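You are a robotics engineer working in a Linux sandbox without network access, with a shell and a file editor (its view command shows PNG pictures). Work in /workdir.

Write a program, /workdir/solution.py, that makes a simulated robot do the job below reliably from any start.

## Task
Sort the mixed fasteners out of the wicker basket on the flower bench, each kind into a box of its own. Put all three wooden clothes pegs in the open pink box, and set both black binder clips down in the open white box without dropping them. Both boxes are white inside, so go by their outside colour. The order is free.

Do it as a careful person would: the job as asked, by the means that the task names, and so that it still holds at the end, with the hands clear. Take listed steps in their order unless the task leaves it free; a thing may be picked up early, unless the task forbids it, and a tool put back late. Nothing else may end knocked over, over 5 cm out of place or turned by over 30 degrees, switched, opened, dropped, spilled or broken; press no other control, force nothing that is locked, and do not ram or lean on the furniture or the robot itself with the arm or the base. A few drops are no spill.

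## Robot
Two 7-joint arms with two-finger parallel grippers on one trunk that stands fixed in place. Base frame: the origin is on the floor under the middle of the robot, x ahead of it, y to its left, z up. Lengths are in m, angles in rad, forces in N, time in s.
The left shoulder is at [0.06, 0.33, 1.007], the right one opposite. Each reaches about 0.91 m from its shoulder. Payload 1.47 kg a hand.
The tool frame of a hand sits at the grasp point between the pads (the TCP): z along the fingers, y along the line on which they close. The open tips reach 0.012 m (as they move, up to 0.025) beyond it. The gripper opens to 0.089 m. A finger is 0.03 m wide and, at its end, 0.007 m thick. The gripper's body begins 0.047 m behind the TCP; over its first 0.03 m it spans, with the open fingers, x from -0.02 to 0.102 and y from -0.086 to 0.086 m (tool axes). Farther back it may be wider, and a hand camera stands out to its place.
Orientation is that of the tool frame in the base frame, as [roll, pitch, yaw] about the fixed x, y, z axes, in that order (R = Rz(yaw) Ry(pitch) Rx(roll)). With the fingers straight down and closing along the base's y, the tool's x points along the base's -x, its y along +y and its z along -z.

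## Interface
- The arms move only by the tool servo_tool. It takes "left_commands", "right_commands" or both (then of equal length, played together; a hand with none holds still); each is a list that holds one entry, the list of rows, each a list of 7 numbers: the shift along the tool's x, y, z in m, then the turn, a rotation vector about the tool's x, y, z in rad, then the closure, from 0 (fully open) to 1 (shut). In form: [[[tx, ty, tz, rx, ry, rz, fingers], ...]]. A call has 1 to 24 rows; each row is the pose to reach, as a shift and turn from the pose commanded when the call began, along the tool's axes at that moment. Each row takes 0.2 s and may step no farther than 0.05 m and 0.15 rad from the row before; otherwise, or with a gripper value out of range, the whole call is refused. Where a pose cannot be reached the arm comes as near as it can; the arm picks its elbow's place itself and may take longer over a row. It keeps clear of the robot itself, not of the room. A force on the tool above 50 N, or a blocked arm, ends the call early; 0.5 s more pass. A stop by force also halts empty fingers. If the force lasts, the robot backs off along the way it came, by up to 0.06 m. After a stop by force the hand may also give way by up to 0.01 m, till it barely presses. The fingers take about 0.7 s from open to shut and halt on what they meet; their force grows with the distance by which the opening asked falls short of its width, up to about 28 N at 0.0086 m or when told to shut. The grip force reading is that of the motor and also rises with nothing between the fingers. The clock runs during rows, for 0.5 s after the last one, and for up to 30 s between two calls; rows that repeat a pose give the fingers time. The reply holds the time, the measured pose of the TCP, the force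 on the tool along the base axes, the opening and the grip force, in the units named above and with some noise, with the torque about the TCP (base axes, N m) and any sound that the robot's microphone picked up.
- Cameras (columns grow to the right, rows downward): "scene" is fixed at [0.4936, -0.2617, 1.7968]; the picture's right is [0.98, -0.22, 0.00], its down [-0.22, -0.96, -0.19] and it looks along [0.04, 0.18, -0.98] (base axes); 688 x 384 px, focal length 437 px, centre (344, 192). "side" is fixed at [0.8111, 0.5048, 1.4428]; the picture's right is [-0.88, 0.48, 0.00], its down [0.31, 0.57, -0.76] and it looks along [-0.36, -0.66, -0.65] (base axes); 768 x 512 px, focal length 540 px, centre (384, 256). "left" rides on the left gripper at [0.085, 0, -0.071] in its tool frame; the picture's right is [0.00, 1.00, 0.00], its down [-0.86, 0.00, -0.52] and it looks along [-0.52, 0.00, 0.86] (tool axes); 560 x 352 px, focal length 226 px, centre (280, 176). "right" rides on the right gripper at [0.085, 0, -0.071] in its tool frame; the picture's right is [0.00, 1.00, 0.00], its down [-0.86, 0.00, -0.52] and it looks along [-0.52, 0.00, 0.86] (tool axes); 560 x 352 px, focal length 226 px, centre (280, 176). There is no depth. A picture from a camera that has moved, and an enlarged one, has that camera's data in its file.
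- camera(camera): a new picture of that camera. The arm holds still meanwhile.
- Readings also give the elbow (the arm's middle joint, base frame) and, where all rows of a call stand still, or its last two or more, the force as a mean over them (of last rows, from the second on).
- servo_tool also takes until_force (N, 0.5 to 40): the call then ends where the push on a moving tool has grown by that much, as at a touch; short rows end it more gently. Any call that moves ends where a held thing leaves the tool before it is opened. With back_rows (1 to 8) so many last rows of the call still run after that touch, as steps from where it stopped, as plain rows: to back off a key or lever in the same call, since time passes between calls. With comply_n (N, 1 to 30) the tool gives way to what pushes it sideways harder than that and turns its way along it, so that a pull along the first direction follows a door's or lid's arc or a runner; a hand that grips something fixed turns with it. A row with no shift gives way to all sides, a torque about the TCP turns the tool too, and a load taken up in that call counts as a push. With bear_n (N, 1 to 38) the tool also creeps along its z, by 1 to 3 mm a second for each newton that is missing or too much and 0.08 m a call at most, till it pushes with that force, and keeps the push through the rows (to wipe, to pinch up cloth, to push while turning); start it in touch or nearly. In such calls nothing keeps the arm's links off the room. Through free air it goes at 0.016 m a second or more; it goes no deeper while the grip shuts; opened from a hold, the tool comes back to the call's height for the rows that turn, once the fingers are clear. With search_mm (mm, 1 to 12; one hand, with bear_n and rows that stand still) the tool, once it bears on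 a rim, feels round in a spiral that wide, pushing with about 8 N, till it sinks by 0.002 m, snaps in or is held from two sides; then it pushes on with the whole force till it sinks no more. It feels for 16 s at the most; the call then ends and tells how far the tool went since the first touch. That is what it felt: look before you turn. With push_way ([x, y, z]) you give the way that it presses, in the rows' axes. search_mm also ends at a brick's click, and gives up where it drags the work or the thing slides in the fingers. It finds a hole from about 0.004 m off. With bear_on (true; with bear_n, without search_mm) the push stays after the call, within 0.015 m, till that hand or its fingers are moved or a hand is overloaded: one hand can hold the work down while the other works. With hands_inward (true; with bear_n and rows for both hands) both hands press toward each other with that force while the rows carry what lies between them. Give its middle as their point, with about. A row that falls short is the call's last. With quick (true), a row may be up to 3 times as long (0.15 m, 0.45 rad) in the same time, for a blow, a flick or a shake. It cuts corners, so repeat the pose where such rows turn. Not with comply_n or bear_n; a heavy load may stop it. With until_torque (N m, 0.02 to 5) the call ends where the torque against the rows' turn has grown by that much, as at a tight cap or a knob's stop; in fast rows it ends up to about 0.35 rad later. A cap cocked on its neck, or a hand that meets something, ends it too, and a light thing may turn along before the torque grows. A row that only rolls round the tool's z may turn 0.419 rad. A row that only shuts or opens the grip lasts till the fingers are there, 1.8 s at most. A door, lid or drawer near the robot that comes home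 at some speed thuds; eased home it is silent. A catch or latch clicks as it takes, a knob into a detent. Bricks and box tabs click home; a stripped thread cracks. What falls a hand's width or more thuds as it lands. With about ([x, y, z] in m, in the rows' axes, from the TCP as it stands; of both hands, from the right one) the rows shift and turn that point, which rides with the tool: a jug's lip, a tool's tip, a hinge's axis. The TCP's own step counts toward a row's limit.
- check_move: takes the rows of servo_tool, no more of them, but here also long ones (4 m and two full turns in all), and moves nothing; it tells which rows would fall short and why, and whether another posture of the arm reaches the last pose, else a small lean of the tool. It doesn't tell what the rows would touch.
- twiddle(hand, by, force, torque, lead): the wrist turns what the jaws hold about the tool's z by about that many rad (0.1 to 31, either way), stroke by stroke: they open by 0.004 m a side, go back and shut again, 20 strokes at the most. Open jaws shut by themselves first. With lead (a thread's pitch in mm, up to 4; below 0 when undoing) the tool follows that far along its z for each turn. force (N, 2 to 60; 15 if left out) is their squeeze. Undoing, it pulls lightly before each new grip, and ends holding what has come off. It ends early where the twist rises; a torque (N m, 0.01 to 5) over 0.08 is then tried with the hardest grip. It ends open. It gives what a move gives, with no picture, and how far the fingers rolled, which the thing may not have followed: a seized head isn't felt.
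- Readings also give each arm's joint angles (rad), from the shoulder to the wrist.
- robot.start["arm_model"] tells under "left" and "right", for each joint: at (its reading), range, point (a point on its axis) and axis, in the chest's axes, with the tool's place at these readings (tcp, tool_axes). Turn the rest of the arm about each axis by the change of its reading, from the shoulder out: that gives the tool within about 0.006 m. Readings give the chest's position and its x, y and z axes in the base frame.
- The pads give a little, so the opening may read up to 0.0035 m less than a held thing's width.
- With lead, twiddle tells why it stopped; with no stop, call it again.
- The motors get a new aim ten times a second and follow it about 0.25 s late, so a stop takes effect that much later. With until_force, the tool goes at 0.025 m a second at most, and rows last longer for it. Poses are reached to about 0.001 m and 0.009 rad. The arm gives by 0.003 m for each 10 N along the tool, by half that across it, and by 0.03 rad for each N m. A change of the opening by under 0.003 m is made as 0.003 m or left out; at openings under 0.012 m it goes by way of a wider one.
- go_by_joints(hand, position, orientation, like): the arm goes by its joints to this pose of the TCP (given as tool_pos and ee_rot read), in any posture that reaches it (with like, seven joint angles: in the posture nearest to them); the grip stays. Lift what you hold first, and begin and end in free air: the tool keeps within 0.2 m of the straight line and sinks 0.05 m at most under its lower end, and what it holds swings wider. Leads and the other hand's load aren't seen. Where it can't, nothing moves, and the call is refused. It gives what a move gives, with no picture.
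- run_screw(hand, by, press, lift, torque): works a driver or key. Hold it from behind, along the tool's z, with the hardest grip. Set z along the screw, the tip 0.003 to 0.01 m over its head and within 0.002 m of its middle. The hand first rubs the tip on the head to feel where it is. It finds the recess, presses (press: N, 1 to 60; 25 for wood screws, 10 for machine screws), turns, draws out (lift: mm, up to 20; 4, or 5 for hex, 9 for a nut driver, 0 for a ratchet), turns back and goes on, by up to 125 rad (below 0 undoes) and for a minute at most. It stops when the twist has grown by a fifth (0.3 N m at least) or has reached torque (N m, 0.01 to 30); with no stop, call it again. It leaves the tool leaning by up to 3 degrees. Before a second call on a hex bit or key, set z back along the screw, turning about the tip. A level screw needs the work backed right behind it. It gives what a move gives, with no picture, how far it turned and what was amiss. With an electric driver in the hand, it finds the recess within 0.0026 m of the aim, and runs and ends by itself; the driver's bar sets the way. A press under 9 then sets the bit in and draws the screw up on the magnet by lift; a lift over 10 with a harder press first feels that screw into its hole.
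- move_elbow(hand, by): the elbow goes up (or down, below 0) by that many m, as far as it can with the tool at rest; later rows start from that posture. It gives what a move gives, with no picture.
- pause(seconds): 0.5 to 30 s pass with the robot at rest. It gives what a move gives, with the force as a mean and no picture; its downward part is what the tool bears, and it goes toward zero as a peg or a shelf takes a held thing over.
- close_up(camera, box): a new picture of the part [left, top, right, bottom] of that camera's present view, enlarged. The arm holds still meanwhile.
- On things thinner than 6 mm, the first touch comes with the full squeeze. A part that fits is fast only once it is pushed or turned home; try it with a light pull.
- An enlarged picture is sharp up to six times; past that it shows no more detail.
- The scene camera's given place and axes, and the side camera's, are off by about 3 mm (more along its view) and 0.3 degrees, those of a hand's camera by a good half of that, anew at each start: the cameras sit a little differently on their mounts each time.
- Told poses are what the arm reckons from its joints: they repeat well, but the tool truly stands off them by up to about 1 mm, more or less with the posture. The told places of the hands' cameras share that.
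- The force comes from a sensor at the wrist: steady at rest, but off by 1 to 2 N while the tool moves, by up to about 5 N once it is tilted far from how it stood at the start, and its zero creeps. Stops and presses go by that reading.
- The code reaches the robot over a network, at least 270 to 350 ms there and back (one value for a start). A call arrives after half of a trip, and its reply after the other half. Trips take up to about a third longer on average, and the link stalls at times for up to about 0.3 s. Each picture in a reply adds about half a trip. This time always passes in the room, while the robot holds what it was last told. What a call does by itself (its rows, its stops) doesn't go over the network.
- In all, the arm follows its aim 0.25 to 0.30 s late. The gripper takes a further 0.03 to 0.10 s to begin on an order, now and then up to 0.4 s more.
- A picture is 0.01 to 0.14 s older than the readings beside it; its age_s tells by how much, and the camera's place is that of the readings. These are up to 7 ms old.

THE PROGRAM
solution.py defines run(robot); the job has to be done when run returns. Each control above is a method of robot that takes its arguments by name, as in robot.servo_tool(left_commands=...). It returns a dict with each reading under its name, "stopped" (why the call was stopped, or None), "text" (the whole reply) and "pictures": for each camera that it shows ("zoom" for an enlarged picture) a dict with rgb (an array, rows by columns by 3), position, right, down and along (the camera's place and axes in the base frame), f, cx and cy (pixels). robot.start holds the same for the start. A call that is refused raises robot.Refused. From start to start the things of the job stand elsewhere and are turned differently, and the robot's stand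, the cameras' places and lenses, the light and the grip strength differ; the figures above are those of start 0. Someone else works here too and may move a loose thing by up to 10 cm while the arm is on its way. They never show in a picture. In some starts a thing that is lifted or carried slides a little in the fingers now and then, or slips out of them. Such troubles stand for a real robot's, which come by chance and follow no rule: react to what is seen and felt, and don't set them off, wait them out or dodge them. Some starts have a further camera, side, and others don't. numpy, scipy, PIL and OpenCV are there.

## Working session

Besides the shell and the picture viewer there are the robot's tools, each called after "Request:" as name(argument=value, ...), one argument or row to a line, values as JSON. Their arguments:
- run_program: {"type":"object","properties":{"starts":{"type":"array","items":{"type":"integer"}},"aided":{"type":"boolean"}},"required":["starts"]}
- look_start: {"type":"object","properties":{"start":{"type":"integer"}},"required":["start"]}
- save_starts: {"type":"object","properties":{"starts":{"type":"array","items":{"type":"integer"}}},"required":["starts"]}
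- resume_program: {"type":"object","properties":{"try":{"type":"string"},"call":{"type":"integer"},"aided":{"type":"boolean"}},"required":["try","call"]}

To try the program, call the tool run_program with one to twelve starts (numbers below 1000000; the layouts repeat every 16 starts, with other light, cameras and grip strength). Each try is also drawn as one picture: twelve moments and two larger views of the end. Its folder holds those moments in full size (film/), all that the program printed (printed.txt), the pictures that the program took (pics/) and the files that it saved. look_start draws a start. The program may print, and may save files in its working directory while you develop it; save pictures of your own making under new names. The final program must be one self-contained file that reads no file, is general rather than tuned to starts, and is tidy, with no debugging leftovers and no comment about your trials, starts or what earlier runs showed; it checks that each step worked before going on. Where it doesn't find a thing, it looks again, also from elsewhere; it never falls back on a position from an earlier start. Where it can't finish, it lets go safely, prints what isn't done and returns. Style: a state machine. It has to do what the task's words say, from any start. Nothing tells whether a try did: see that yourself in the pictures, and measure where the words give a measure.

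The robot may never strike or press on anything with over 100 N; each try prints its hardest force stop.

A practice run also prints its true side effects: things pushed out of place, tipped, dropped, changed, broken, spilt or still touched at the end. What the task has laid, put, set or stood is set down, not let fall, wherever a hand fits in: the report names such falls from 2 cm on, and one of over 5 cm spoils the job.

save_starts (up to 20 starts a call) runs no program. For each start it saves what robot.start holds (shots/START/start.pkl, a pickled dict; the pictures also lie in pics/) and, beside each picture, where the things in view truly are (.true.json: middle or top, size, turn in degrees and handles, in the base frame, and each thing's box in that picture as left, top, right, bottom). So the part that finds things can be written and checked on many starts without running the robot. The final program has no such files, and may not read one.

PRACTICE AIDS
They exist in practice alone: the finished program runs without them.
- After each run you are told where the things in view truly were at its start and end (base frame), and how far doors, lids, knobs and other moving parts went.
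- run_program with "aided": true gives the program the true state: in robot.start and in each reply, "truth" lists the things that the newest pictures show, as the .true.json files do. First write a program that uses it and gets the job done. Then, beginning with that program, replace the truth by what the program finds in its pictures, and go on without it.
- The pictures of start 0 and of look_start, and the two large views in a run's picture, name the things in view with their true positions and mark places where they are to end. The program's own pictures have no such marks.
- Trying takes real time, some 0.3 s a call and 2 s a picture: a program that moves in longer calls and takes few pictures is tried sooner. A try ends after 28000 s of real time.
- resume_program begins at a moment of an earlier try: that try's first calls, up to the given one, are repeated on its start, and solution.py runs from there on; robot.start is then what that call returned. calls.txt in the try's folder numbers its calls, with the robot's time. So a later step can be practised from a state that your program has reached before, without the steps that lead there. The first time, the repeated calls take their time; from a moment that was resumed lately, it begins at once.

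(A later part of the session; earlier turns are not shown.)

Request:
run_program(
  starts=[4000,4101,4202,4303,4404,4505,4606,4707,4808,4909,5010,5111],
)

```text
start 4000: the program ran to its end; ended at 357 s after 131 calls; force stops 0; side effects: none; picture: runs/026_start4000/film.png
truly, at the start (base frame, m): clothes peg middle [0.575, 0.08, 0.751], turned -90.0 degrees; gift box middle [0.65, -0.183, 0.788], turned -70.0 degrees; clothes peg middle [0.635, 0.01, 0.751], turned -90.0 degrees; clothes peg middle [0.6, 0.16, 0.751], turned -90.0 degrees; binder clip middle [0.63, 0.095, 0.751], turned -90.0 degrees; gift box middle [0.634, -0.377, 0.788], turned -20.0 degrees; binder clip middle [0.58, 0.01, 0.751], turned -90.0 degrees; binder clip jaw middle [0.58, 0.005, 0.761], turned to -0.0 degrees (shut 0.0, open 28.0); wicker basket middle [0.58, 0.1, 0.805], turned -90.0 degrees; clothes peg jaw middle [0.635, 0.005, 0.76], turned to -0.0 degrees (shut 0.0, open 17.0); clothes peg jaw middle [0.575, 0.075, 0.76], turned to -0.0 degrees (shut 0.0, open 17.0); clothes peg jaw middle [0.6, 0.155, 0.76], turned to -0.0 degrees (shut 0.0, open 17.0)
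truly, at the end (base frame, m): clothes peg middle [0.646, -0.212, 0.747], turned 157.0 degrees; gift box middle [0.65, -0.183, 0.788], turned -70.0 degrees; clothes peg middle [0.668, -0.186, 0.747], turned 157.0 degrees; clothes peg middle [0.669, -0.158, 0.747], turned 153.0 degrees; binder clip middle [0.6, -0.367, 0.747], turned -61.0 degrees; gift box middle [0.634, -0.377, 0.788], turned -20.0 degrees; binder clip middle [0.673, -0.358, 0.747], turned -157.0 degrees; binder clip jaw middle [0.602, -0.371, 0.757], turned to -0.0 degrees (shut 0.0, open 28.0); binder clip jaw middle [0.669, -0.359, 0.757], turned to -0.0 degrees (shut 0.0, open 28.0); clothes peg jaw middle [0.642, -0.211, 0.756], turned to -0.0 degrees (shut 0.0, open 17.0); clothes peg jaw middle [0.664, -0.184, 0.756], turned to -0.0 degrees (shut 0.0, open 17.0); clothes peg jaw middle [0.665, -0.156, 0.756], turned to -0.0 degrees (shut 0.0, open 17.0); gold wrapping sheet middle [0.837, -0.373, 0.747], its own corners [[0.749, -0.301, 0.75], [0.765, -0.462, 0.74], [0.924, -0.448, 0.74], [0.91, -0.284, 0.74]], 100% lying open
truly, parts that move: binder clip jaw turns from 0 (shut) to 28 (open) degrees: -0 at the start, -0 to -0 on the way, -0 at the end; clothes peg jaw turns from 0 (shut) to 17 (open) degrees: -0 at the start, -0 to -0 on the way, -0 at the end; clothes peg jaw turns from 0 (shut) to 17 (open) degrees: -0 at the start, -0 to -0 on the way, -0 at the end; clothes peg jaw turns from 0 (shut) to 17 (open) degrees: -0 at the start, -0 to -0 on the way, -0 at the end; tool drawer slides from 0 (shut) to 300 (open) mm: 0 at the start, 0 to 0 on the way, 0 at the end; clothes peg jaw turns from 0 (shut) to 17 (open) degrees: -0 at the start, -0 to -0 on the way, -0 at the end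; binder clip jaw turns from 0 (shut) to 28 (open) degrees: -0 at the start, -0 to -0 on the way, -0 at the end; binder clip jaw turns from 0 (shut) to 28 (open) degrees: -0 at the start, -0 to -0 on the way, -0 at the end
Done: three pegs are in the pink box and two clips in the white one.

start 4101: the program ran to its end; ended at 342 s after 132 calls; force stops 0; side effects: none; picture: runs/026_start4101/film.png
truly, at the start (base frame, m): clothes peg middle [0.525, 0.13, 0.751], turned -90.0 degrees; gift box middle [0.618, -0.17, 0.788], turned -83.0 degrees; clothes peg middle [0.585, 0.06, 0.751], turned -90.0 degrees; clothes peg middle [0.55, 0.21, 0.751], turned -90.0 degrees; binder clip middle [0.58, 0.145, 0.751], turned -90.0 degrees; gift box middle [0.437, -0.194, 0.788], turned 106.0 degrees; binder clip middle [0.53, 0.06, 0.751], turned -90.0 degrees; wicker basket middle [0.53, 0.15, 0.805], turned -90.0 degrees; binder clip jaw middle [0.53, 0.055, 0.761], turned to -0.0 degrees (shut 0.0, open 28.0); clothes peg jaw middle [0.525, 0.125, 0.76], turned to -0.0 degrees (shut 0.0, open 17.0); clothes peg jaw middle [0.55, 0.205, 0.76], turned to -0.0 degrees (shut 0.0, open 17.0); clothes peg jaw middle [0.585, 0.055, 0.76], turned to -0.0 degrees (shut 0.0, open 17.0); binder clip jaw middle [0.58, 0.14, 0.761], turned to -0.0 degrees (shut 0.0, open 28.0)
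truly, at the end (base frame, m): clothes peg middle [0.603, -0.145, 0.747], turned -129.0 degrees; gift box middle [0.619, -0.171, 0.788], turned -83.0 degrees; clothes peg middle [0.632, -0.152, 0.747], turned -128.0 degrees; clothes peg middle [0.65, -0.183, 0.747], turned -128.0 degrees; binder clip middle [0.415, -0.237, 0.747], turned 62.0 degrees; gift box middle [0.437, -0.194, 0.788], turned 106.0 degrees; binder clip middle [0.448, -0.178, 0.747], turned -119.0 degrees; binder clip jaw middle [0.417, -0.233, 0.757], turned to -0.0 degrees (shut 0.0, open 28.0); binder clip jaw middle [0.446, -0.182, 0.757], turned to -0.0 degrees (shut 0.0, open 28.0); clothes peg jaw middle [0.6, -0.148, 0.756], turned to -0.0 degrees (shut 0.0, open 17.0); clothes peg jaw middle [0.629, -0.155, 0.756], turned to -0.0 degrees (shut 0.0, open 17.0); clothes peg jaw middle [0.647, -0.186, 0.756], turned to -0.0 degrees (shut 0.0, open 17.0)
truly, parts that move: binder clip jaw turns from 0 (shut) to 28 (open) degrees: -0 at the start, -0 to -0 on the way, -0 at the end; clothes peg jaw turns from 0 (shut) to 17 (open) degrees: -0 at the start, -0 to -0 on the way, -0 at the end; clothes peg jaw turns from 0 (shut) to 17 (open) degrees: -0 at the start, -0 to -0 on the way, -0 at the end; clothes peg jaw turns from 0 (shut) to 17 (open) degrees: -0 at the start, -0 to -0 on the way, -0 at the end; binder clip jaw turns from 0 (shut) to 28 (open) degrees: -0 at the start, -0 to -0 on the way, -0 at the end; binder clip jaw turns from 0 (shut) to 28 (open) degrees: -0 at the start, -0 to -0 on the way, -0 at the end; tool drawer slides from 0 (shut) to 300 (open) mm: 0 at the start, 0 to 0 on the way, 0 at the end; ribbon drawer slides from 0 (shut) to 300 (open) mm: 0 at the start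, 0 to 0 on the way, 0 at the end
Done: three pegs are in the pink box and two clips in the white one.

start 4202: the program ran to its end; ended at 343 s after 130 calls; force stops 0; side effects: none; picture: runs/026_start4202/film.png
truly, at the start (base frame, m): clothes peg middle [0.475, 0.08, 0.751], turned -90.0 degrees; gift box middle [0.563, -0.173, 0.788], turned -14.0 degrees; clothes peg middle [0.535, 0.01, 0.751], turned -90.0 degrees; clothes peg middle [0.5, 0.16, 0.751], turned -90.0 degrees; binder clip middle [0.53, 0.095, 0.751], turned -90.0 degrees; gift box middle [0.392, -0.357, 0.788], turned -172.0 degrees; binder clip middle [0.48, 0.01, 0.751], turned -90.0 degrees; wicker basket middle [0.48, 0.1, 0.805], turned -90.0 degrees; clothes peg jaw middle [0.475, 0.075, 0.76], turned to -0.0 degrees (shut 0.0, open 17.0); clothes peg jaw middle [0.5, 0.155, 0.76], turned to -0.0 degrees (shut 0.0, open 17.0); binder clip jaw middle [0.53, 0.09, 0.761], turned to -0.0 degrees (shut 0.0, open 28.0); binder clip jaw middle [0.48, 0.005, 0.761], turned to -0.0 degrees (shut 0.0, open 28.0); clothes peg jaw middle [0.535, 0.005, 0.76], turned to -0.0 degrees (shut 0.0, open 17.0)
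truly, at the end (base frame, m): clothes peg middle [0.557, -0.144, 0.747], turned -151.0 degrees; gift box middle [0.564, -0.174, 0.788], turned -14.0 degrees; clothes peg middle [0.58, -0.164, 0.747], turned -150.0 degrees; clothes peg middle [0.586, -0.194, 0.747], turned -148.0 degrees; binder clip middle [0.379, -0.375, 0.747], turned 54.0 degrees; gift box middle [0.392, -0.357, 0.788], turned -172.0 degrees; binder clip middle [0.416, -0.322, 0.747], turned -127.0 degrees; binder clip jaw middle [0.381, -0.372, 0.757], turned to -0.0 degrees (shut 0.0, open 28.0); binder clip jaw middle [0.414, -0.326, 0.757], turned to -0.0 degrees (shut 0.0, open 28.0); clothes peg jaw middle [0.582, -0.197, 0.756], turned to -0.0 degrees (shut 0.0, open 17.0); clothes peg jaw middle [0.553, -0.146, 0.756], turned to -0.0 degrees (shut 0.0, open 17.0); clothes peg jaw middle [0.576, -0.166, 0.756], turned to -0.0 degrees (shut 0.0, open 17.0)
truly, parts that move: clothes peg jaw turns from 0 (shut) to 17 (open) degrees: -0 at the start, -0 to -0 on the way, -0 at the end; clothes peg jaw turns from 0 (shut) to 17 (open) degrees: -0 at the start, -0 to -0 on the way, -0 at the end; binder clip jaw turns from 0 (shut) to 28 (open) degrees: -0 at the start, -0 to -0 on the way, -0 at the end; binder clip jaw turns from 0 (shut) to 28 (open) degrees: -0 at the start, -0 to -0 on the way, -0 at the end; clothes peg jaw turns from 0 (shut) to 17 (open) degrees: -0 at the start, -0 to -0 on the way, -0 at the end; binder clip jaw turns from 0 (shut) to 28 (open) degrees: -0 at the start, -0 to -0 on the way, -0 at the end; tool drawer slides from 0 (shut) to 300 (open) mm: 0 at the start, 0 to 0 on the way, 0 at the end; ribbon drawer slides from 0 (shut) to 300 (open) mm: 0 at the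 start, 0 to 0 on the way, 0 at the end
Done: three pegs are in the pink box and two clips in the white one.

start 4303: the program ran to its end; ended at 328 s after 132 calls; force stops 0; side effects: none; picture: runs/026_start4303/film.png
truly, at the start (base frame, m): clothes peg middle [0.525, 0.03, 0.751], turned -90.0 degrees; gift box middle [0.63, -0.25, 0.788], turned -90.0 degrees; clothes peg middle [0.585, -0.04, 0.751], turned -90.0 degrees; clothes peg middle [0.55, 0.11, 0.751], turned -90.0 degrees; binder clip middle [0.58, 0.045, 0.751], turned -90.0 degrees; gift box middle [0.462, -0.23, 0.788], turned 103.0 degrees; binder clip middle [0.53, -0.04, 0.751], turned -90.0 degrees; wicker basket middle [0.53, 0.05, 0.805], turned -90.0 degrees; clothes peg jaw middle [0.525, 0.026, 0.76], turned to -0.0 degrees (shut 0.0, open 17.0); clothes peg jaw middle [0.55, 0.106, 0.76], turned to -0.0 degrees (shut 0.0, open 17.0); binder clip jaw middle [0.58, 0.041, 0.761], turned to -0.0 degrees (shut 0.0, open 28.0); binder clip jaw middle [0.53, -0.044, 0.761], turned to -0.0 degrees (shut 0.0, open 28.0); clothes peg jaw middle [0.585, -0.044, 0.76], turned to -0.0 degrees (shut 0.0, open 17.0)
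truly, at the end (base frame, m): clothes peg middle [0.618, -0.223, 0.747], turned -137.0 degrees; gift box middle [0.63, -0.25, 0.788], turned -90.0 degrees; clothes peg middle [0.647, -0.235, 0.747], turned -135.0 degrees; clothes peg middle [0.658, -0.261, 0.747], turned -134.0 degrees; binder clip middle [0.451, -0.251, 0.747], turned 59.0 degrees; gift box middle [0.462, -0.23, 0.788], turned 103.0 degrees; binder clip middle [0.487, -0.192, 0.747], turned -123.0 degrees; binder clip jaw middle [0.453, -0.247, 0.757], turned to -0.0 degrees (shut 0.0, open 28.0); binder clip jaw middle [0.485, -0.196, 0.757], turned to -0.0 degrees (shut 0.0, open 28.0); clothes peg jaw middle [0.615, -0.226, 0.756], turned to -0.0 degrees (shut 0.0, open 17.0); clothes peg jaw middle [0.644, -0.238, 0.756], turned to -0.0 degrees (shut 0.0, open 17.0); clothes peg jaw middle [0.655, -0.264, 0.756], turned to -0.0 degrees (shut 0.0, open 17.0); wicker basket middle [0.53, 0.05, 0.805], turned -90.0 degrees
truly, parts that move: clothes peg jaw turns from 0 (shut) to 17 (open) degrees: -0 at the start, -0 to -0 on the way, -0 at the end; clothes peg jaw turns from 0 (shut) to 17 (open) degrees: -0 at the start, -0 to -0 on the way, -0 at the end; binder clip jaw turns from 0 (shut) to 28 (open) degrees: -0 at the start, -0 to -0 on the way, -0 at the end; binder clip jaw turns from 0 (shut) to 28 (open) degrees: -0 at the start, -0 to -0 on the way, -0 at the end; clothes peg jaw turns from 0 (shut) to 17 (open) degrees: -0 at the start, -0 to -0 on the way, -0 at the end; binder clip jaw turns from 0 (shut) to 28 (open) degrees: -0 at the start, -0 to -0 on the way, -0 at the end; tool drawer slides from 0 (shut) to 300 (open) mm: 0 at the start, 0 to 0 on the way, 0 at the end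; ribbon drawer slides from 0 (shut) to 300 (open) mm: 0 at the start, 0 to 0 on the way, 0 at the end
Done: three pegs are in the pink box and two clips in the white one.

start 4404: the program ran to its end; ended at 335 s after 130 calls; force stops 0; side effects: none; picture: runs/026_start4404/film.png
truly, at the start (base frame, m): clothes peg middle [0.525, 0.08, 0.751], turned -90.0 degrees; gift box middle [0.63, -0.2, 0.788], turned -90.0 degrees; clothes peg middle [0.585, 0.01, 0.751], turned -90.0 degrees; clothes peg middle [0.55, 0.16, 0.751], turned -90.0 degrees; binder clip middle [0.58, 0.095, 0.751], turned -90.0 degrees; gift box middle [0.456, -0.31, 0.788], turned 129.0 degrees; binder clip middle [0.53, 0.01, 0.751], turned -90.0 degrees; wicker basket middle [0.53, 0.1, 0.805], turned -90.0 degrees; clothes peg jaw middle [0.525, 0.076, 0.76], turned to -0.0 degrees (shut 0.0, open 17.0); clothes peg jaw middle [0.55, 0.156, 0.76], turned to -0.0 degrees (shut 0.0, open 17.0); binder clip jaw middle [0.58, 0.091, 0.761], turned to -0.0 degrees (shut 0.0, open 28.0); binder clip jaw middle [0.53, 0.006, 0.761], turned to -0.0 degrees (shut 0.0, open 28.0); clothes peg jaw middle [0.585, 0.006, 0.76], turned to -0.0 degrees (shut 0.0, open 17.0)
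truly, at the end (base frame, m): clothes peg middle [0.617, -0.172, 0.747], turned -136.0 degrees; gift box middle [0.63, -0.2, 0.788], turned -90.0 degrees; clothes peg middle [0.645, -0.186, 0.747], turned -136.0 degrees; clothes peg middle [0.658, -0.213, 0.747], turned -134.0 degrees; binder clip middle [0.455, -0.332, 0.747], turned 85.0 degrees; gift box middle [0.456, -0.31, 0.788], turned 129.0 degrees; binder clip middle [0.462, -0.266, 0.747], turned -96.0 degrees; binder clip jaw middle [0.456, -0.328, 0.757], turned to -0.0 degrees (shut 0.0, open 28.0); binder clip jaw middle [0.461, -0.27, 0.757], turned to -0.0 degrees (shut 0.0, open 28.0); clothes peg jaw middle [0.614, -0.175, 0.756], turned to -0.0 degrees (shut 0.0, open 17.0); clothes peg jaw middle [0.642, -0.189, 0.756], turned to -0.0 degrees (shut 0.0, open 17.0); clothes peg jaw middle [0.656, -0.216, 0.756], turned to -0.0 degrees (shut 0.0, open 17.0)
truly, parts that move: clothes peg jaw turns from 0 (shut) to 17 (open) degrees: -0 at the start, -0 to -0 on the way, -0 at the end; clothes peg jaw turns from 0 (shut) to 17 (open) degrees: -0 at the start, -0 to -0 on the way, -0 at the end; binder clip jaw turns from 0 (shut) to 28 (open) degrees: -0 at the start, -0 to -0 on the way, -0 at the end; binder clip jaw turns from 0 (shut) to 28 (open) degrees: -0 at the start, -0 to -0 on the way, -0 at the end; clothes peg jaw turns from 0 (shut) to 17 (open) degrees: -0 at the start, -0 to -0 on the way, -0 at the end; tool drawer slides from 0 (shut) to 300 (open) mm: 0 at the start, 0 to 0 on the way, 0 at the end; binder clip jaw turns from 0 (shut) to 28 (open) degrees: -0 at the start, -0 to -0 on the way, -0 at the end; clothes peg jaw turns from 0 (shut) to 17 (open) degrees: -0 at the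 start, -0 to -0 on the way, -0 at the end
Done: three pegs are in the pink box and two clips in the white one.

start 4505: the program ran to its end; ended at 339 s after 130 calls; force stops 0; side effects: none; picture: runs/026_start4505/film.png
truly, at the start (base frame, m): clothes peg middle [0.525, 0.03, 0.751], turned -90.0 degrees; gift box middle [0.63, -0.25, 0.788], turned -90.0 degrees; clothes peg middle [0.585, -0.04, 0.751], turned -90.0 degrees; clothes peg middle [0.55, 0.11, 0.751], turned -90.0 degrees; binder clip middle [0.58, 0.045, 0.751], turned -90.0 degrees; gift box middle [0.451, -0.336, 0.788], turned -3.0 degrees; binder clip middle [0.53, -0.04, 0.751], turned -90.0 degrees; wicker basket middle [0.53, 0.05, 0.805], turned -90.0 degrees; binder clip jaw middle [0.53, -0.045, 0.761], turned to -0.0 degrees (shut 0.0, open 28.0); clothes peg jaw middle [0.585, -0.045, 0.76], turned to -0.0 degrees (shut 0.0, open 17.0); clothes peg jaw middle [0.525, 0.025, 0.76], turned to -0.0 degrees (shut 0.0, open 17.0); clothes peg jaw middle [0.55, 0.105, 0.76], turned to -0.0 degrees (shut 0.0, open 17.0); binder clip jaw middle [0.58, 0.04, 0.761], turned to -0.0 degrees (shut 0.0, open 28.0)
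truly, at the end (base frame, m): clothes peg middle [0.658, -0.263, 0.747], turned -134.0 degrees; gift box middle [0.63, -0.25, 0.788], turned -90.0 degrees; clothes peg middle [0.644, -0.235, 0.747], turned -136.0 degrees; clothes peg middle [0.616, -0.222, 0.747], turned -137.0 degrees; binder clip middle [0.434, -0.354, 0.747], turned 43.0 degrees; gift box middle [0.451, -0.336, 0.788], turned -3.0 degrees; binder clip middle [0.482, -0.307, 0.747], turned -139.0 degrees; binder clip jaw middle [0.437, -0.351, 0.757], turned to -0.0 degrees (shut 0.0, open 28.0); binder clip jaw middle [0.479, -0.31, 0.757], turned to -0.0 degrees (shut 0.0, open 28.0); clothes peg jaw middle [0.613, -0.225, 0.756], turned to -0.0 degrees (shut 0.0, open 17.0); clothes peg jaw middle [0.641, -0.238, 0.756], turned to -0.0 degrees (shut 0.0, open 17.0); clothes peg jaw middle [0.655, -0.267, 0.756], turned to -0.0 degrees (shut 0.0, open 17.0)
truly, parts that move: binder clip jaw turns from 0 (shut) to 28 (open) degrees: -0 at the start, -0 to -0 on the way, -0 at the end; clothes peg jaw turns from 0 (shut) to 17 (open) degrees: -0 at the start, -0 to -0 on the way, -0 at the end; clothes peg jaw turns from 0 (shut) to 17 (open) degrees: -0 at the start, -0 to -0 on the way, -0 at the end; clothes peg jaw turns from 0 (shut) to 17 (open) degrees: -0 at the start, -0 to -0 on the way, -0 at the end; binder clip jaw turns from 0 (shut) to 28 (open) degrees: -0 at the start, -0 to -0 on the way, -0 at the end; binder clip jaw turns from 0 (shut) to 28 (open) degrees: -0 at the start, -0 to -0 on the way, -0 at the end; tool drawer slides from 0 (shut) to 300 (open) mm: 0 at the start, 0 to 0 on the way, 0 at the end; clothes peg jaw turns from 0 (shut) to 17 (open) degrees: -0 at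 the start, -0 to -0 on the way, -0 at the end
Done: three pegs are in the pink box and two clips in the white one.

start 4606: the program ran to its end; ended at 420 s after 156 calls; force stops 0; side effects: none; picture: runs/026_start4606/film.png
truly, at the start (base frame, m): clothes peg middle [0.475, 0.08, 0.751], turned -90.0 degrees; gift box middle [0.58, -0.2, 0.788], turned -90.0 degrees; clothes peg middle [0.535, 0.01, 0.751], turned -90.0 degrees; clothes peg middle [0.5, 0.16, 0.751], turned -90.0 degrees; binder clip middle [0.53, 0.095, 0.751], turned -90.0 degrees; gift box middle [0.551, -0.4, 0.788], turned -78.0 degrees; binder clip middle [0.48, 0.01, 0.751], turned -90.0 degrees; wicker basket middle [0.48, 0.1, 0.805], turned -90.0 degrees; clothes peg jaw middle [0.475, 0.075, 0.76], turned to -0.0 degrees (shut 0.0, open 17.0); clothes peg jaw middle [0.5, 0.155, 0.76], turned to -0.0 degrees (shut 0.0, open 17.0); binder clip jaw middle [0.53, 0.09, 0.761], turned to -0.0 degrees (shut 0.0, open 28.0); binder clip jaw middle [0.48, 0.005, 0.761], turned to -0.0 degrees (shut 0.0, open 28.0); clothes peg jaw middle [0.535, 0.005, 0.76], turned to -0.0 degrees (shut 0.0, open 17.0)
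truly, at the end (base frame, m): clothes peg middle [0.611, -0.216, 0.747], turned -134.0 degrees; gift box middle [0.582, -0.202, 0.788], turned -90.0 degrees; clothes peg middle [0.591, -0.193, 0.747], turned 44.0 degrees; clothes peg middle [0.568, -0.173, 0.747], turned -137.0 degrees; binder clip middle [0.534, -0.41, 0.747], turned -48.0 degrees; gift box middle [0.551, -0.4, 0.788], turned -78.0 degrees; binder clip middle [0.576, -0.361, 0.747], turned -123.0 degrees; binder clip jaw middle [0.537, -0.414, 0.757], turned to -0.0 degrees (shut 0.0, open 28.0); binder clip jaw middle [0.573, -0.365, 0.757], turned to -0.0 degrees (shut 0.0, open 28.0); clothes peg jaw middle [0.608, -0.219, 0.756], turned to -0.0 degrees (shut 0.0, open 17.0); clothes peg jaw middle [0.594, -0.19, 0.756], turned to -0.0 degrees (shut 0.0, open 17.0); clothes peg jaw middle [0.565, -0.176, 0.756], turned to -0.0 degrees (shut 0.0, open 17.0); gold wrapping sheet middle [0.737, -0.373, 0.747], its own corners [[0.649, -0.301, 0.75], [0.665, -0.462, 0.74], [0.824, -0.448, 0.74], [0.81, -0.284, 0.74]], 100% lying open; small grey offcut middle [0.79, -0.443, 0.747], its own corners [[0.767, -0.378, 0.754], [0.771, -0.446, 0.745], [0.812, -0.554, 0.741], [0.81, -0.393, 0.753]], 100% lying open
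truly, parts that move: clothes peg jaw turns from 0 (shut) to 17 (open) degrees: -0 at the start, -0 to -0 on the way, -0 at the end; clothes peg jaw turns from 0 (shut) to 17 (open) degrees: -0 at the start, -0 to -0 on the way, -0 at the end; binder clip jaw turns from 0 (shut) to 28 (open) degrees: -0 at the start, -0 to -0 on the way, -0 at the end; binder clip jaw turns from 0 (shut) to 28 (open) degrees: -0 at the start, -0 to -0 on the way, -0 at the end; clothes peg jaw turns from 0 (shut) to 17 (open) degrees: -0 at the start, -0 to -0 on the way, -0 at the end; binder clip jaw turns from 0 (shut) to 28 (open) degrees: -0 at the start, -0 to -0 on the way, -0 at the end; tool drawer slides from 0 (shut) to 300 (open) mm: 0 at the start, 0 to 0 on the way, 0 at the end; clothes peg jaw turns from 0 (shut) to 17 (open) degrees: -0 at the start, -0 to -0 on the way, -0 at the end
Done: three pegs are in the pink box and two clips in the white one.

start 4707: the program ran to its end; ended at 350 s after 132 calls; force stops 0; side effects: none; picture: runs/026_start4707/film.png
truly, at the start (base frame, m): clothes peg middle [0.575, 0.03, 0.751], turned -90.0 degrees; gift box middle [0.57, -0.436, 0.788], turned -20.0 degrees; clothes peg middle [0.635, -0.04, 0.751], turned -90.0 degrees; clothes peg middle [0.6, 0.11, 0.751], turned -90.0 degrees; binder clip middle [0.63, 0.045, 0.751], turned -90.0 degrees; gift box middle [0.52, -0.25, 0.788], turned -90.0 degrees; binder clip middle [0.58, -0.04, 0.751], turned -90.0 degrees; wicker basket middle [0.58, 0.05, 0.805], turned -90.0 degrees; clothes peg jaw middle [0.575, 0.025, 0.76], turned to -0.0 degrees (shut 0.0, open 17.0); clothes peg jaw middle [0.6, 0.105, 0.76], turned to -0.0 degrees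 (shut 0.0, open 17.0); binder clip jaw middle [0.58, -0.045, 0.761], turned to -0.0 degrees (shut 0.0, open 28.0); binder clip jaw middle [0.63, 0.04, 0.761], turned to -0.0 degrees (shut 0.0, open 28.0); clothes peg jaw middle [0.635, -0.045, 0.76], turned to -0.0 degrees (shut 0.0, open 17.0)
truly, at the end (base frame, m): clothes peg middle [0.565, -0.406, 0.747], turned -156.0 degrees; gift box middle [0.57, -0.437, 0.788], turned -19.0 degrees; clothes peg middle [0.586, -0.425, 0.747], turned -154.0 degrees; clothes peg middle [0.59, -0.457, 0.747], turned -153.0 degrees; binder clip middle [0.504, -0.266, 0.747], turned 46.0 degrees; gift box middle [0.52, -0.25, 0.788], turned -90.0 degrees; binder clip middle [0.551, -0.217, 0.747], turned -135.0 degrees; binder clip jaw middle [0.507, -0.263, 0.757], turned to -0.0 degrees (shut 0.0, open 28.0); binder clip jaw middle [0.548, -0.22, 0.757], turned to -0.0 degrees (shut 0.0, open 28.0); clothes peg jaw middle [0.561, -0.408, 0.756], turned to -0.0 degrees (shut 0.0, open 17.0); clothes peg jaw middle [0.582, -0.426, 0.756], turned to -0.0 degrees (shut 0.0, open 17.0); clothes peg jaw middle [0.586, -0.459, 0.756], turned to -0.0 degrees (shut 0.0, open 17.0); wicker basket middle [0.58, 0.05, 0.805], turned -90.0 degrees
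truly, parts that move: clothes peg jaw turns from 0 (shut) to 17 (open) degrees: -0 at the start, -0 to -0 on the way, -0 at the end; clothes peg jaw turns from 0 (shut) to 17 (open) degrees: -0 at the start, -0 to -0 on the way, -0 at the end; binder clip jaw turns from 0 (shut) to 28 (open) degrees: -0 at the start, -0 to -0 on the way, -0 at the end; binder clip jaw turns from 0 (shut) to 28 (open) degrees: -0 at the start, -0 to -0 on the way, -0 at the end; clothes peg jaw turns from 0 (shut) to 17 (open) degrees: -0 at the start, -0 to -0 on the way, -0 at the end; binder clip jaw turns from 0 (shut) to 28 (open) degrees: -0 at the start, -0 to -0 on the way, -0 at the end; clothes peg jaw turns from 0 (shut) to 17 (open) degrees: -0 at the start, -0 to -0 on the way, -0 at the end; tool drawer slides from 0 (shut) to 300 (open) mm: 0 at the start, 0 to 0 on the way, 0 at the end
Done: three pegs are in the pink box and two clips in the white one.

start 4808: the program ran to its end; ended at 351 s after 131 calls; force stops 0; side effects: none; picture: runs/026_start4808/film.png
truly, at the start (base frame, m): clothes peg middle [0.475, 0.08, 0.751], turned -90.0 degrees; gift box middle [0.525, -0.389, 0.788], turned -81.0 degrees; clothes peg middle [0.535, 0.01, 0.751], turned -90.0 degrees; clothes peg middle [0.5, 0.16, 0.751], turned -90.0 degrees; binder clip middle [0.53, 0.095, 0.751], turned -90.0 degrees; gift box middle [0.499, -0.173, 0.788], turned 167.0 degrees; binder clip middle [0.48, 0.01, 0.751], turned -90.0 degrees; wicker basket middle [0.48, 0.1, 0.805], turned -90.0 degrees; clothes peg jaw middle [0.475, 0.075, 0.76], turned to -0.0 degrees (shut 0.0, open 17.0); clothes peg jaw middle [0.5, 0.155, 0.76], turned to -0.0 degrees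 (shut 0.0, open 17.0); binder clip jaw middle [0.48, 0.005, 0.761], turned to -0.0 degrees (shut 0.0, open 28.0); binder clip jaw middle [0.53, 0.09, 0.761], turned to -0.0 degrees (shut 0.0, open 28.0); clothes peg jaw middle [0.535, 0.005, 0.76], turned to -0.0 degrees (shut 0.0, open 17.0)
truly, at the end (base frame, m): clothes peg middle [0.556, -0.398, 0.747], turned -125.0 degrees; gift box middle [0.525, -0.389, 0.788], turned -81.0 degrees; clothes peg middle [0.536, -0.373, 0.747], turned -126.0 degrees; clothes peg middle [0.51, -0.365, 0.747], turned -128.0 degrees; binder clip middle [0.494, -0.204, 0.747], turned 123.0 degrees; gift box middle [0.499, -0.173, 0.788], turned 167.0 degrees; binder clip middle [0.538, -0.151, 0.747], turned -150.0 degrees; binder clip jaw middle [0.491, -0.2, 0.757], turned to -0.0 degrees (shut 0.0, open 28.0); binder clip jaw middle [0.534, -0.153, 0.757], turned to -0.0 degrees (shut 0.0, open 28.0); clothes peg jaw middle [0.508, -0.369, 0.756], turned to -0.0 degrees (shut 0.0, open 17.0); clothes peg jaw middle [0.533, -0.376, 0.756], turned to -0.0 degrees (shut 0.0, open 17.0); wicker basket middle [0.48, 0.1, 0.805], turned -90.0 degrees; clothes peg jaw middle [0.553, -0.402, 0.756], turned to -0.0 degrees (shut 0.0, open 17.0); black paper offcut middle [0.757, -0.197, 0.744], its own corners [[0.683, -0.14, 0.756], [0.7, -0.255, 0.751], [0.825, -0.279, 0.741], [0.819, -0.115, 0.74]], 100% lying open
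truly, parts that move: clothes peg jaw turns from 0 (shut) to 17 (open) degrees: -0 at the start, -0 to -0 on the way, -0 at the end; clothes peg jaw turns from 0 (shut) to 17 (open) degrees: -0 at the start, -0 to -0 on the way, -0 at the end; binder clip jaw turns from 0 (shut) to 28 (open) degrees: -0 at the start, -0 to -0 on the way, -0 at the end; binder clip jaw turns from 0 (shut) to 28 (open) degrees: -0 at the start, -0 to -0 on the way, -0 at the end; clothes peg jaw turns from 0 (shut) to 17 (open) degrees: -0 at the start, -0 to -0 on the way, -0 at the end; binder clip jaw turns from 0 (shut) to 28 (open) degrees: -0 at the start, -0 to -0 on the way, -0 at the end; clothes peg jaw turns from 0 (shut) to 17 (open) degrees: -0 at the start, -0 to -0 on the way, -0 at the end; tool drawer slides from 0 (shut) to 300 (open) mm: 0 at the start, 0 to 0 on the way, 0 at the end
Done: three pegs are in the pink box and two clips in the white one.

start 4909: the program ran to its end; ended at 368 s after 143 calls; force stops 0; side effects: none; picture: runs/026_start4909/film.png
truly, at the start (base frame, m): clothes peg middle [0.525, 0.08, 0.751], turned -90.0 degrees; gift box middle [0.63, -0.2, 0.788], turned -90.0 degrees; clothes peg middle [0.585, 0.01, 0.751], turned -90.0 degrees; clothes peg middle [0.55, 0.16, 0.751], turned -90.0 degrees; binder clip middle [0.58, 0.095, 0.751], turned -90.0 degrees; gift box middle [0.446, -0.202, 0.788], turned -29.0 degrees; binder clip middle [0.53, 0.01, 0.751], turned -90.0 degrees; wicker basket middle [0.53, 0.1, 0.805], turned -90.0 degrees; binder clip jaw middle [0.53, 0.006, 0.761], turned to -0.0 degrees (shut 0.0, open 28.0); clothes peg jaw middle [0.525, 0.076, 0.76], turned to -0.0 degrees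 (shut 0.0, open 17.0); clothes peg jaw middle [0.55, 0.156, 0.76], turned to -0.0 degrees (shut 0.0, open 17.0); clothes peg jaw middle [0.585, 0.006, 0.76], turned to -0.0 degrees (shut 0.0, open 17.0)
truly, at the end (base frame, m): clothes peg middle [0.657, -0.213, 0.747], turned -134.0 degrees; gift box middle [0.63, -0.2, 0.788], turned -90.0 degrees; clothes peg middle [0.645, -0.186, 0.747], turned -135.0 degrees; clothes peg middle [0.619, -0.173, 0.747], turned -137.0 degrees; binder clip middle [0.456, -0.223, 0.747], turned 107.0 degrees; gift box middle [0.446, -0.202, 0.788], turned -29.0 degrees; binder clip middle [0.434, -0.16, 0.747], turned -75.0 degrees; binder clip jaw middle [0.435, -0.164, 0.757], turned to -0.0 degrees (shut 0.0, open 28.0); binder clip jaw middle [0.454, -0.219, 0.757], turned to -0.0 degrees (shut 0.0, open 28.0); clothes peg jaw middle [0.616, -0.176, 0.756], turned to -0.0 degrees (shut 0.0, open 17.0); clothes peg jaw middle [0.642, -0.189, 0.756], turned to -0.0 degrees (shut 0.0, open 17.0); clothes peg jaw middle [0.654, -0.216, 0.756], turned to -0.0 degrees (shut 0.0, open 17.0); wicker basket middle [0.53, 0.1, 0.805], turned -90.0 degrees
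truly, parts that move: binder clip jaw turns from 0 (shut) to 28 (open) degrees: -0 at the start, -0 to -0 on the way, -0 at the end; clothes peg jaw turns from 0 (shut) to 17 (open) degrees: -0 at the start, -0 to -0 on the way, -0 at the end; clothes peg jaw turns from 0 (shut) to 17 (open) degrees: -0 at the start, -0 to -0 on the way, -0 at the end; clothes peg jaw turns from 0 (shut) to 17 (open) degrees: -0 at the start, -0 to -0 on the way, -0 at the end; binder clip jaw turns from 0 (shut) to 28 (open) degrees: -0 at the start, -0 to -0 on the way, -0 at the end; binder clip jaw turns from 0 (shut) to 28 (open) degrees: -0 at the start, -0 to -0 on the way, -0 at the end; tool drawer slides from 0 (shut) to 300 (open) mm: 0 at the start, 0 to 0 on the way, 0 at the end; ribbon drawer slides from 0 (shut) to 300 (open) mm: 0 at the start, 0 to 0 on the way, 0 at the end
Done: three pegs are in the pink box and two clips in the white one.

start 5010: the program ran to its end; ended at 340 s after 130 calls; force stops 0; side effects: none; picture: runs/026_start5010/film.png
truly, at the start (base frame, m): clothes peg middle [0.525, 0.08, 0.751], turned -90.0 degrees; gift box middle [0.626, -0.262, 0.788], turned -94.0 degrees; clothes peg middle [0.585, 0.01, 0.751], turned -90.0 degrees; clothes peg middle [0.55, 0.16, 0.751], turned -90.0 degrees; binder clip middle [0.58, 0.095, 0.751], turned -90.0 degrees; gift box middle [0.449, -0.423, 0.788], turned 0.0 degrees; binder clip middle [0.53, 0.01, 0.751], turned -90.0 degrees; wicker basket middle [0.53, 0.1, 0.805], turned -90.0 degrees; clothes peg jaw middle [0.525, 0.075, 0.76], turned to -0.0 degrees (shut 0.0, open 17.0); clothes peg jaw middle [0.55, 0.155, 0.76], turned to -0.0 degrees (shut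 0.0, open 17.0); binder clip jaw middle [0.53, 0.005, 0.761], turned to -0.0 degrees (shut 0.0, open 28.0); binder clip jaw middle [0.58, 0.09, 0.761], turned to -0.0 degrees (shut 0.0, open 28.0); clothes peg jaw middle [0.585, 0.005, 0.76], turned to -0.0 degrees (shut 0.0, open 17.0)
truly, at the end (base frame, m): clothes peg middle [0.651, -0.279, 0.747], turned -137.0 degrees; gift box middle [0.626, -0.262, 0.788], turned -94.0 degrees; clothes peg middle [0.641, -0.249, 0.747], turned -139.0 degrees; clothes peg middle [0.613, -0.234, 0.747], turned -140.0 degrees; binder clip middle [0.435, -0.438, 0.747], turned 47.0 degrees; gift box middle [0.449, -0.423, 0.788], turned 0.0 degrees; binder clip middle [0.479, -0.391, 0.747], turned -134.0 degrees; binder clip jaw middle [0.438, -0.434, 0.757], turned to -0.0 degrees (shut 0.0, open 28.0); binder clip jaw middle [0.476, -0.394, 0.757], turned to -0.0 degrees (shut 0.0, open 28.0); clothes peg jaw middle [0.61, -0.237, 0.756], turned to -0.0 degrees (shut 0.0, open 17.0); clothes peg jaw middle [0.648, -0.282, 0.756], turned to -0.0 degrees (shut 0.0, open 17.0); clothes peg jaw middle [0.637, -0.252, 0.756], turned to -0.0 degrees (shut 0.0, open 17.0)
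truly, parts that move: clothes peg jaw turns from 0 (shut) to 17 (open) degrees: -0 at the start, -0 to -0 on the way, -0 at the end; clothes peg jaw turns from 0 (shut) to 17 (open) degrees: -0 at the start, -0 to -0 on the way, -0 at the end; binder clip jaw turns from 0 (shut) to 28 (open) degrees: -0 at the start, -0 to -0 on the way, -0 at the end; binder clip jaw turns from 0 (shut) to 28 (open) degrees: -0 at the start, -0 to -0 on the way, -0 at the end; clothes peg jaw turns from 0 (shut) to 17 (open) degrees: -0 at the start, -0 to -0 on the way, -0 at the end; binder clip jaw turns from 0 (shut) to 28 (open) degrees: -0 at the start, -0 to -0 on the way, -0 at the end; tool drawer slides from 0 (shut) to 300 (open) mm: 0 at the start, 0 to 0 on the way, 0 at the end; clothes peg jaw turns from 0 (shut) to 17 (open) degrees: -0 at the start, -0 to -0 on the way, -0 at the end
Done: three pegs are in the pink box and two clips in the white one.

start 5111: the program ran to its end; ended at 347 s after 131 calls; force stops 0; side effects: none; picture: runs/026_start5111/film.png
truly, at the start (base frame, m): clothes peg middle [0.525, 0.03, 0.751], turned -90.0 degrees; gift box middle [0.543, -0.458, 0.788], turned -69.0 degrees; clothes peg middle [0.585, -0.04, 0.751], turned -90.0 degrees; clothes peg middle [0.55, 0.11, 0.751], turned -90.0 degrees; binder clip middle [0.58, 0.045, 0.751], turned -90.0 degrees; gift box middle [0.476, -0.235, 0.788], turned -97.0 degrees; binder clip middle [0.53, -0.04, 0.751], turned -90.0 degrees; wicker basket middle [0.53, 0.05, 0.805], turned -90.0 degrees; binder clip jaw middle [0.53, -0.045, 0.761], turned to -0.0 degrees (shut 0.0, open 28.0); clothes peg jaw middle [0.525, 0.025, 0.76], turned to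 -0.0 degrees (shut 0.0, open 17.0); clothes peg jaw middle [0.585, -0.045, 0.76], turned to -0.0 degrees (shut 0.0, open 17.0); clothes peg jaw middle [0.55, 0.105, 0.76], turned to -0.0 degrees (shut 0.0, open 17.0); binder clip jaw middle [0.58, 0.04, 0.761], turned to -0.0 degrees (shut 0.0, open 28.0)
truly, at the end (base frame, m): clothes peg middle [0.574, -0.462, 0.747], turned -112.0 degrees; gift box middle [0.543, -0.458, 0.788], turned -69.0 degrees; clothes peg middle [0.549, -0.439, 0.747], turned -112.0 degrees; clothes peg middle [0.522, -0.44, 0.747], turned -115.0 degrees; binder clip middle [0.474, -0.266, 0.747], turned 129.0 degrees; gift box middle [0.476, -0.235, 0.788], turned -97.0 degrees; binder clip middle [0.512, -0.208, 0.747], turned -142.0 degrees; binder clip jaw middle [0.471, -0.262, 0.757], turned to -0.0 degrees (shut 0.0, open 28.0); binder clip jaw middle [0.509, -0.211, 0.757], turned to -0.0 degrees (shut 0.0, open 28.0); clothes peg jaw middle [0.52, -0.444, 0.756], turned to -0.0 degrees (shut 0.0, open 17.0); clothes peg jaw middle [0.547, -0.443, 0.756], turned to -0.0 degrees (shut 0.0, open 17.0); clothes peg jaw middle [0.573, -0.466, 0.756], turned to -0.0 degrees (shut 0.0, open 17.0); wicker basket middle [0.53, 0.05, 0.805], turned -90.0 degrees
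truly, parts that move: binder clip jaw turns from 0 (shut) to 28 (open) degrees: -0 at the start, -0 to -0 on the way, -0 at the end; clothes peg jaw turns from 0 (shut) to 17 (open) degrees: -0 at the start, -0 to -0 on the way, -0 at the end; clothes peg jaw turns from 0 (shut) to 17 (open) degrees: -0 at the start, -0 to -0 on the way, -0 at the end; clothes peg jaw turns from 0 (shut) to 17 (open) degrees: -0 at the start, -0 to -0 on the way, -0 at the end; binder clip jaw turns from 0 (shut) to 28 (open) degrees: -0 at the start, -0 to -0 on the way, -0 at the end; binder clip jaw turns from 0 (shut) to 28 (open) degrees: -0 at the start, -0 to -0 on the way, -0 at the end; tool drawer slides from 0 (shut) to 300 (open) mm: 0 at the start, 0 to 0 on the way, 0 at the end; ribbon drawer slides from 0 (shut) to 300 (open) mm: 0 at the start, 0 to 0 on the way, 0 at the end
Done: three pegs are in the pink box and two clips in the white one.
```

```bash
cd /workdir && md5sum solution.py && wc -l solution.py && python -c "import ast;ast.parse(open('solution.py').read());print('ok')" && ls -d runs/026* && for s in 4606 4909; do echo "== $s"; cat runs/026_start$s/printed.txt; done; grep -nE "open\(|pickle|truth|imwrite|\.save\(" solution.py
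```

```text
da753b4a442abdcbfc47278b0f4dda5c  solution.py
1388 solution.py
ok
runs/026_start4000
runs/026_start4101
runs/026_start4202
runs/026_start4303
runs/026_start4404
runs/026_start4505
runs/026_start4606
runs/026_start4707
runs/026_start4808
runs/026_start4909
runs/026_start5010
runs/026_start5111
== 4606
Done: three pegs are in the pink box and two clips in the white one.
== 4909
Done: three pegs are in the pink box and two clips in the white one.
361:def way_into_the_open(item, bins, others, may_end_at):
1275:        by = way_into_the_open(item, bins, self.others(item), lambda xy: (
```

```bash
cd /workdir && for d in runs/026*; do echo "== $d: $(wc -l < $d/calls.txt) calls"; cat $d/printed.txt | tail -15; done; ls runs/026_start4606
```

```text
== runs/026_start4000: 131 calls
Done: three pegs are in the pink box and two clips in the white one.
== runs/026_start4101: 132 calls
Done: three pegs are in the pink box and two clips in the white one.
== runs/026_start4202: 130 calls
Done: three pegs are in the pink box and two clips in the white one.
== runs/026_start4303: 132 calls
Done: three pegs are in the pink box and two clips in the white one.
== runs/026_start4404: 130 calls
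Done: three pegs are in the pink box and two clips in the white one.
== runs/026_start4505: 130 calls
Done: three pegs are in the pink box and two clips in the white one.
== runs/026_start4606: 156 calls
Done: three pegs are in the pink box and two clips in the white one.
== runs/026_start4707: 132 calls
Done: three pegs are in the pink box and two clips in the white one.
== runs/026_start4808: 131 calls
Done: three pegs are in the pink box and two clips in the white one.
== runs/026_start4909: 143 calls
Done: three pegs are in the pink box and two clips in the white one.
== runs/026_start5010: 130 calls
Done: three pegs are in the pink box and two clips in the white one.
== runs/026_start5111: 131 calls
Done: three pegs are in the pink box and two clips in the white one.
calls.txt
film
film.png
pics
printed.txt
solution.py
```

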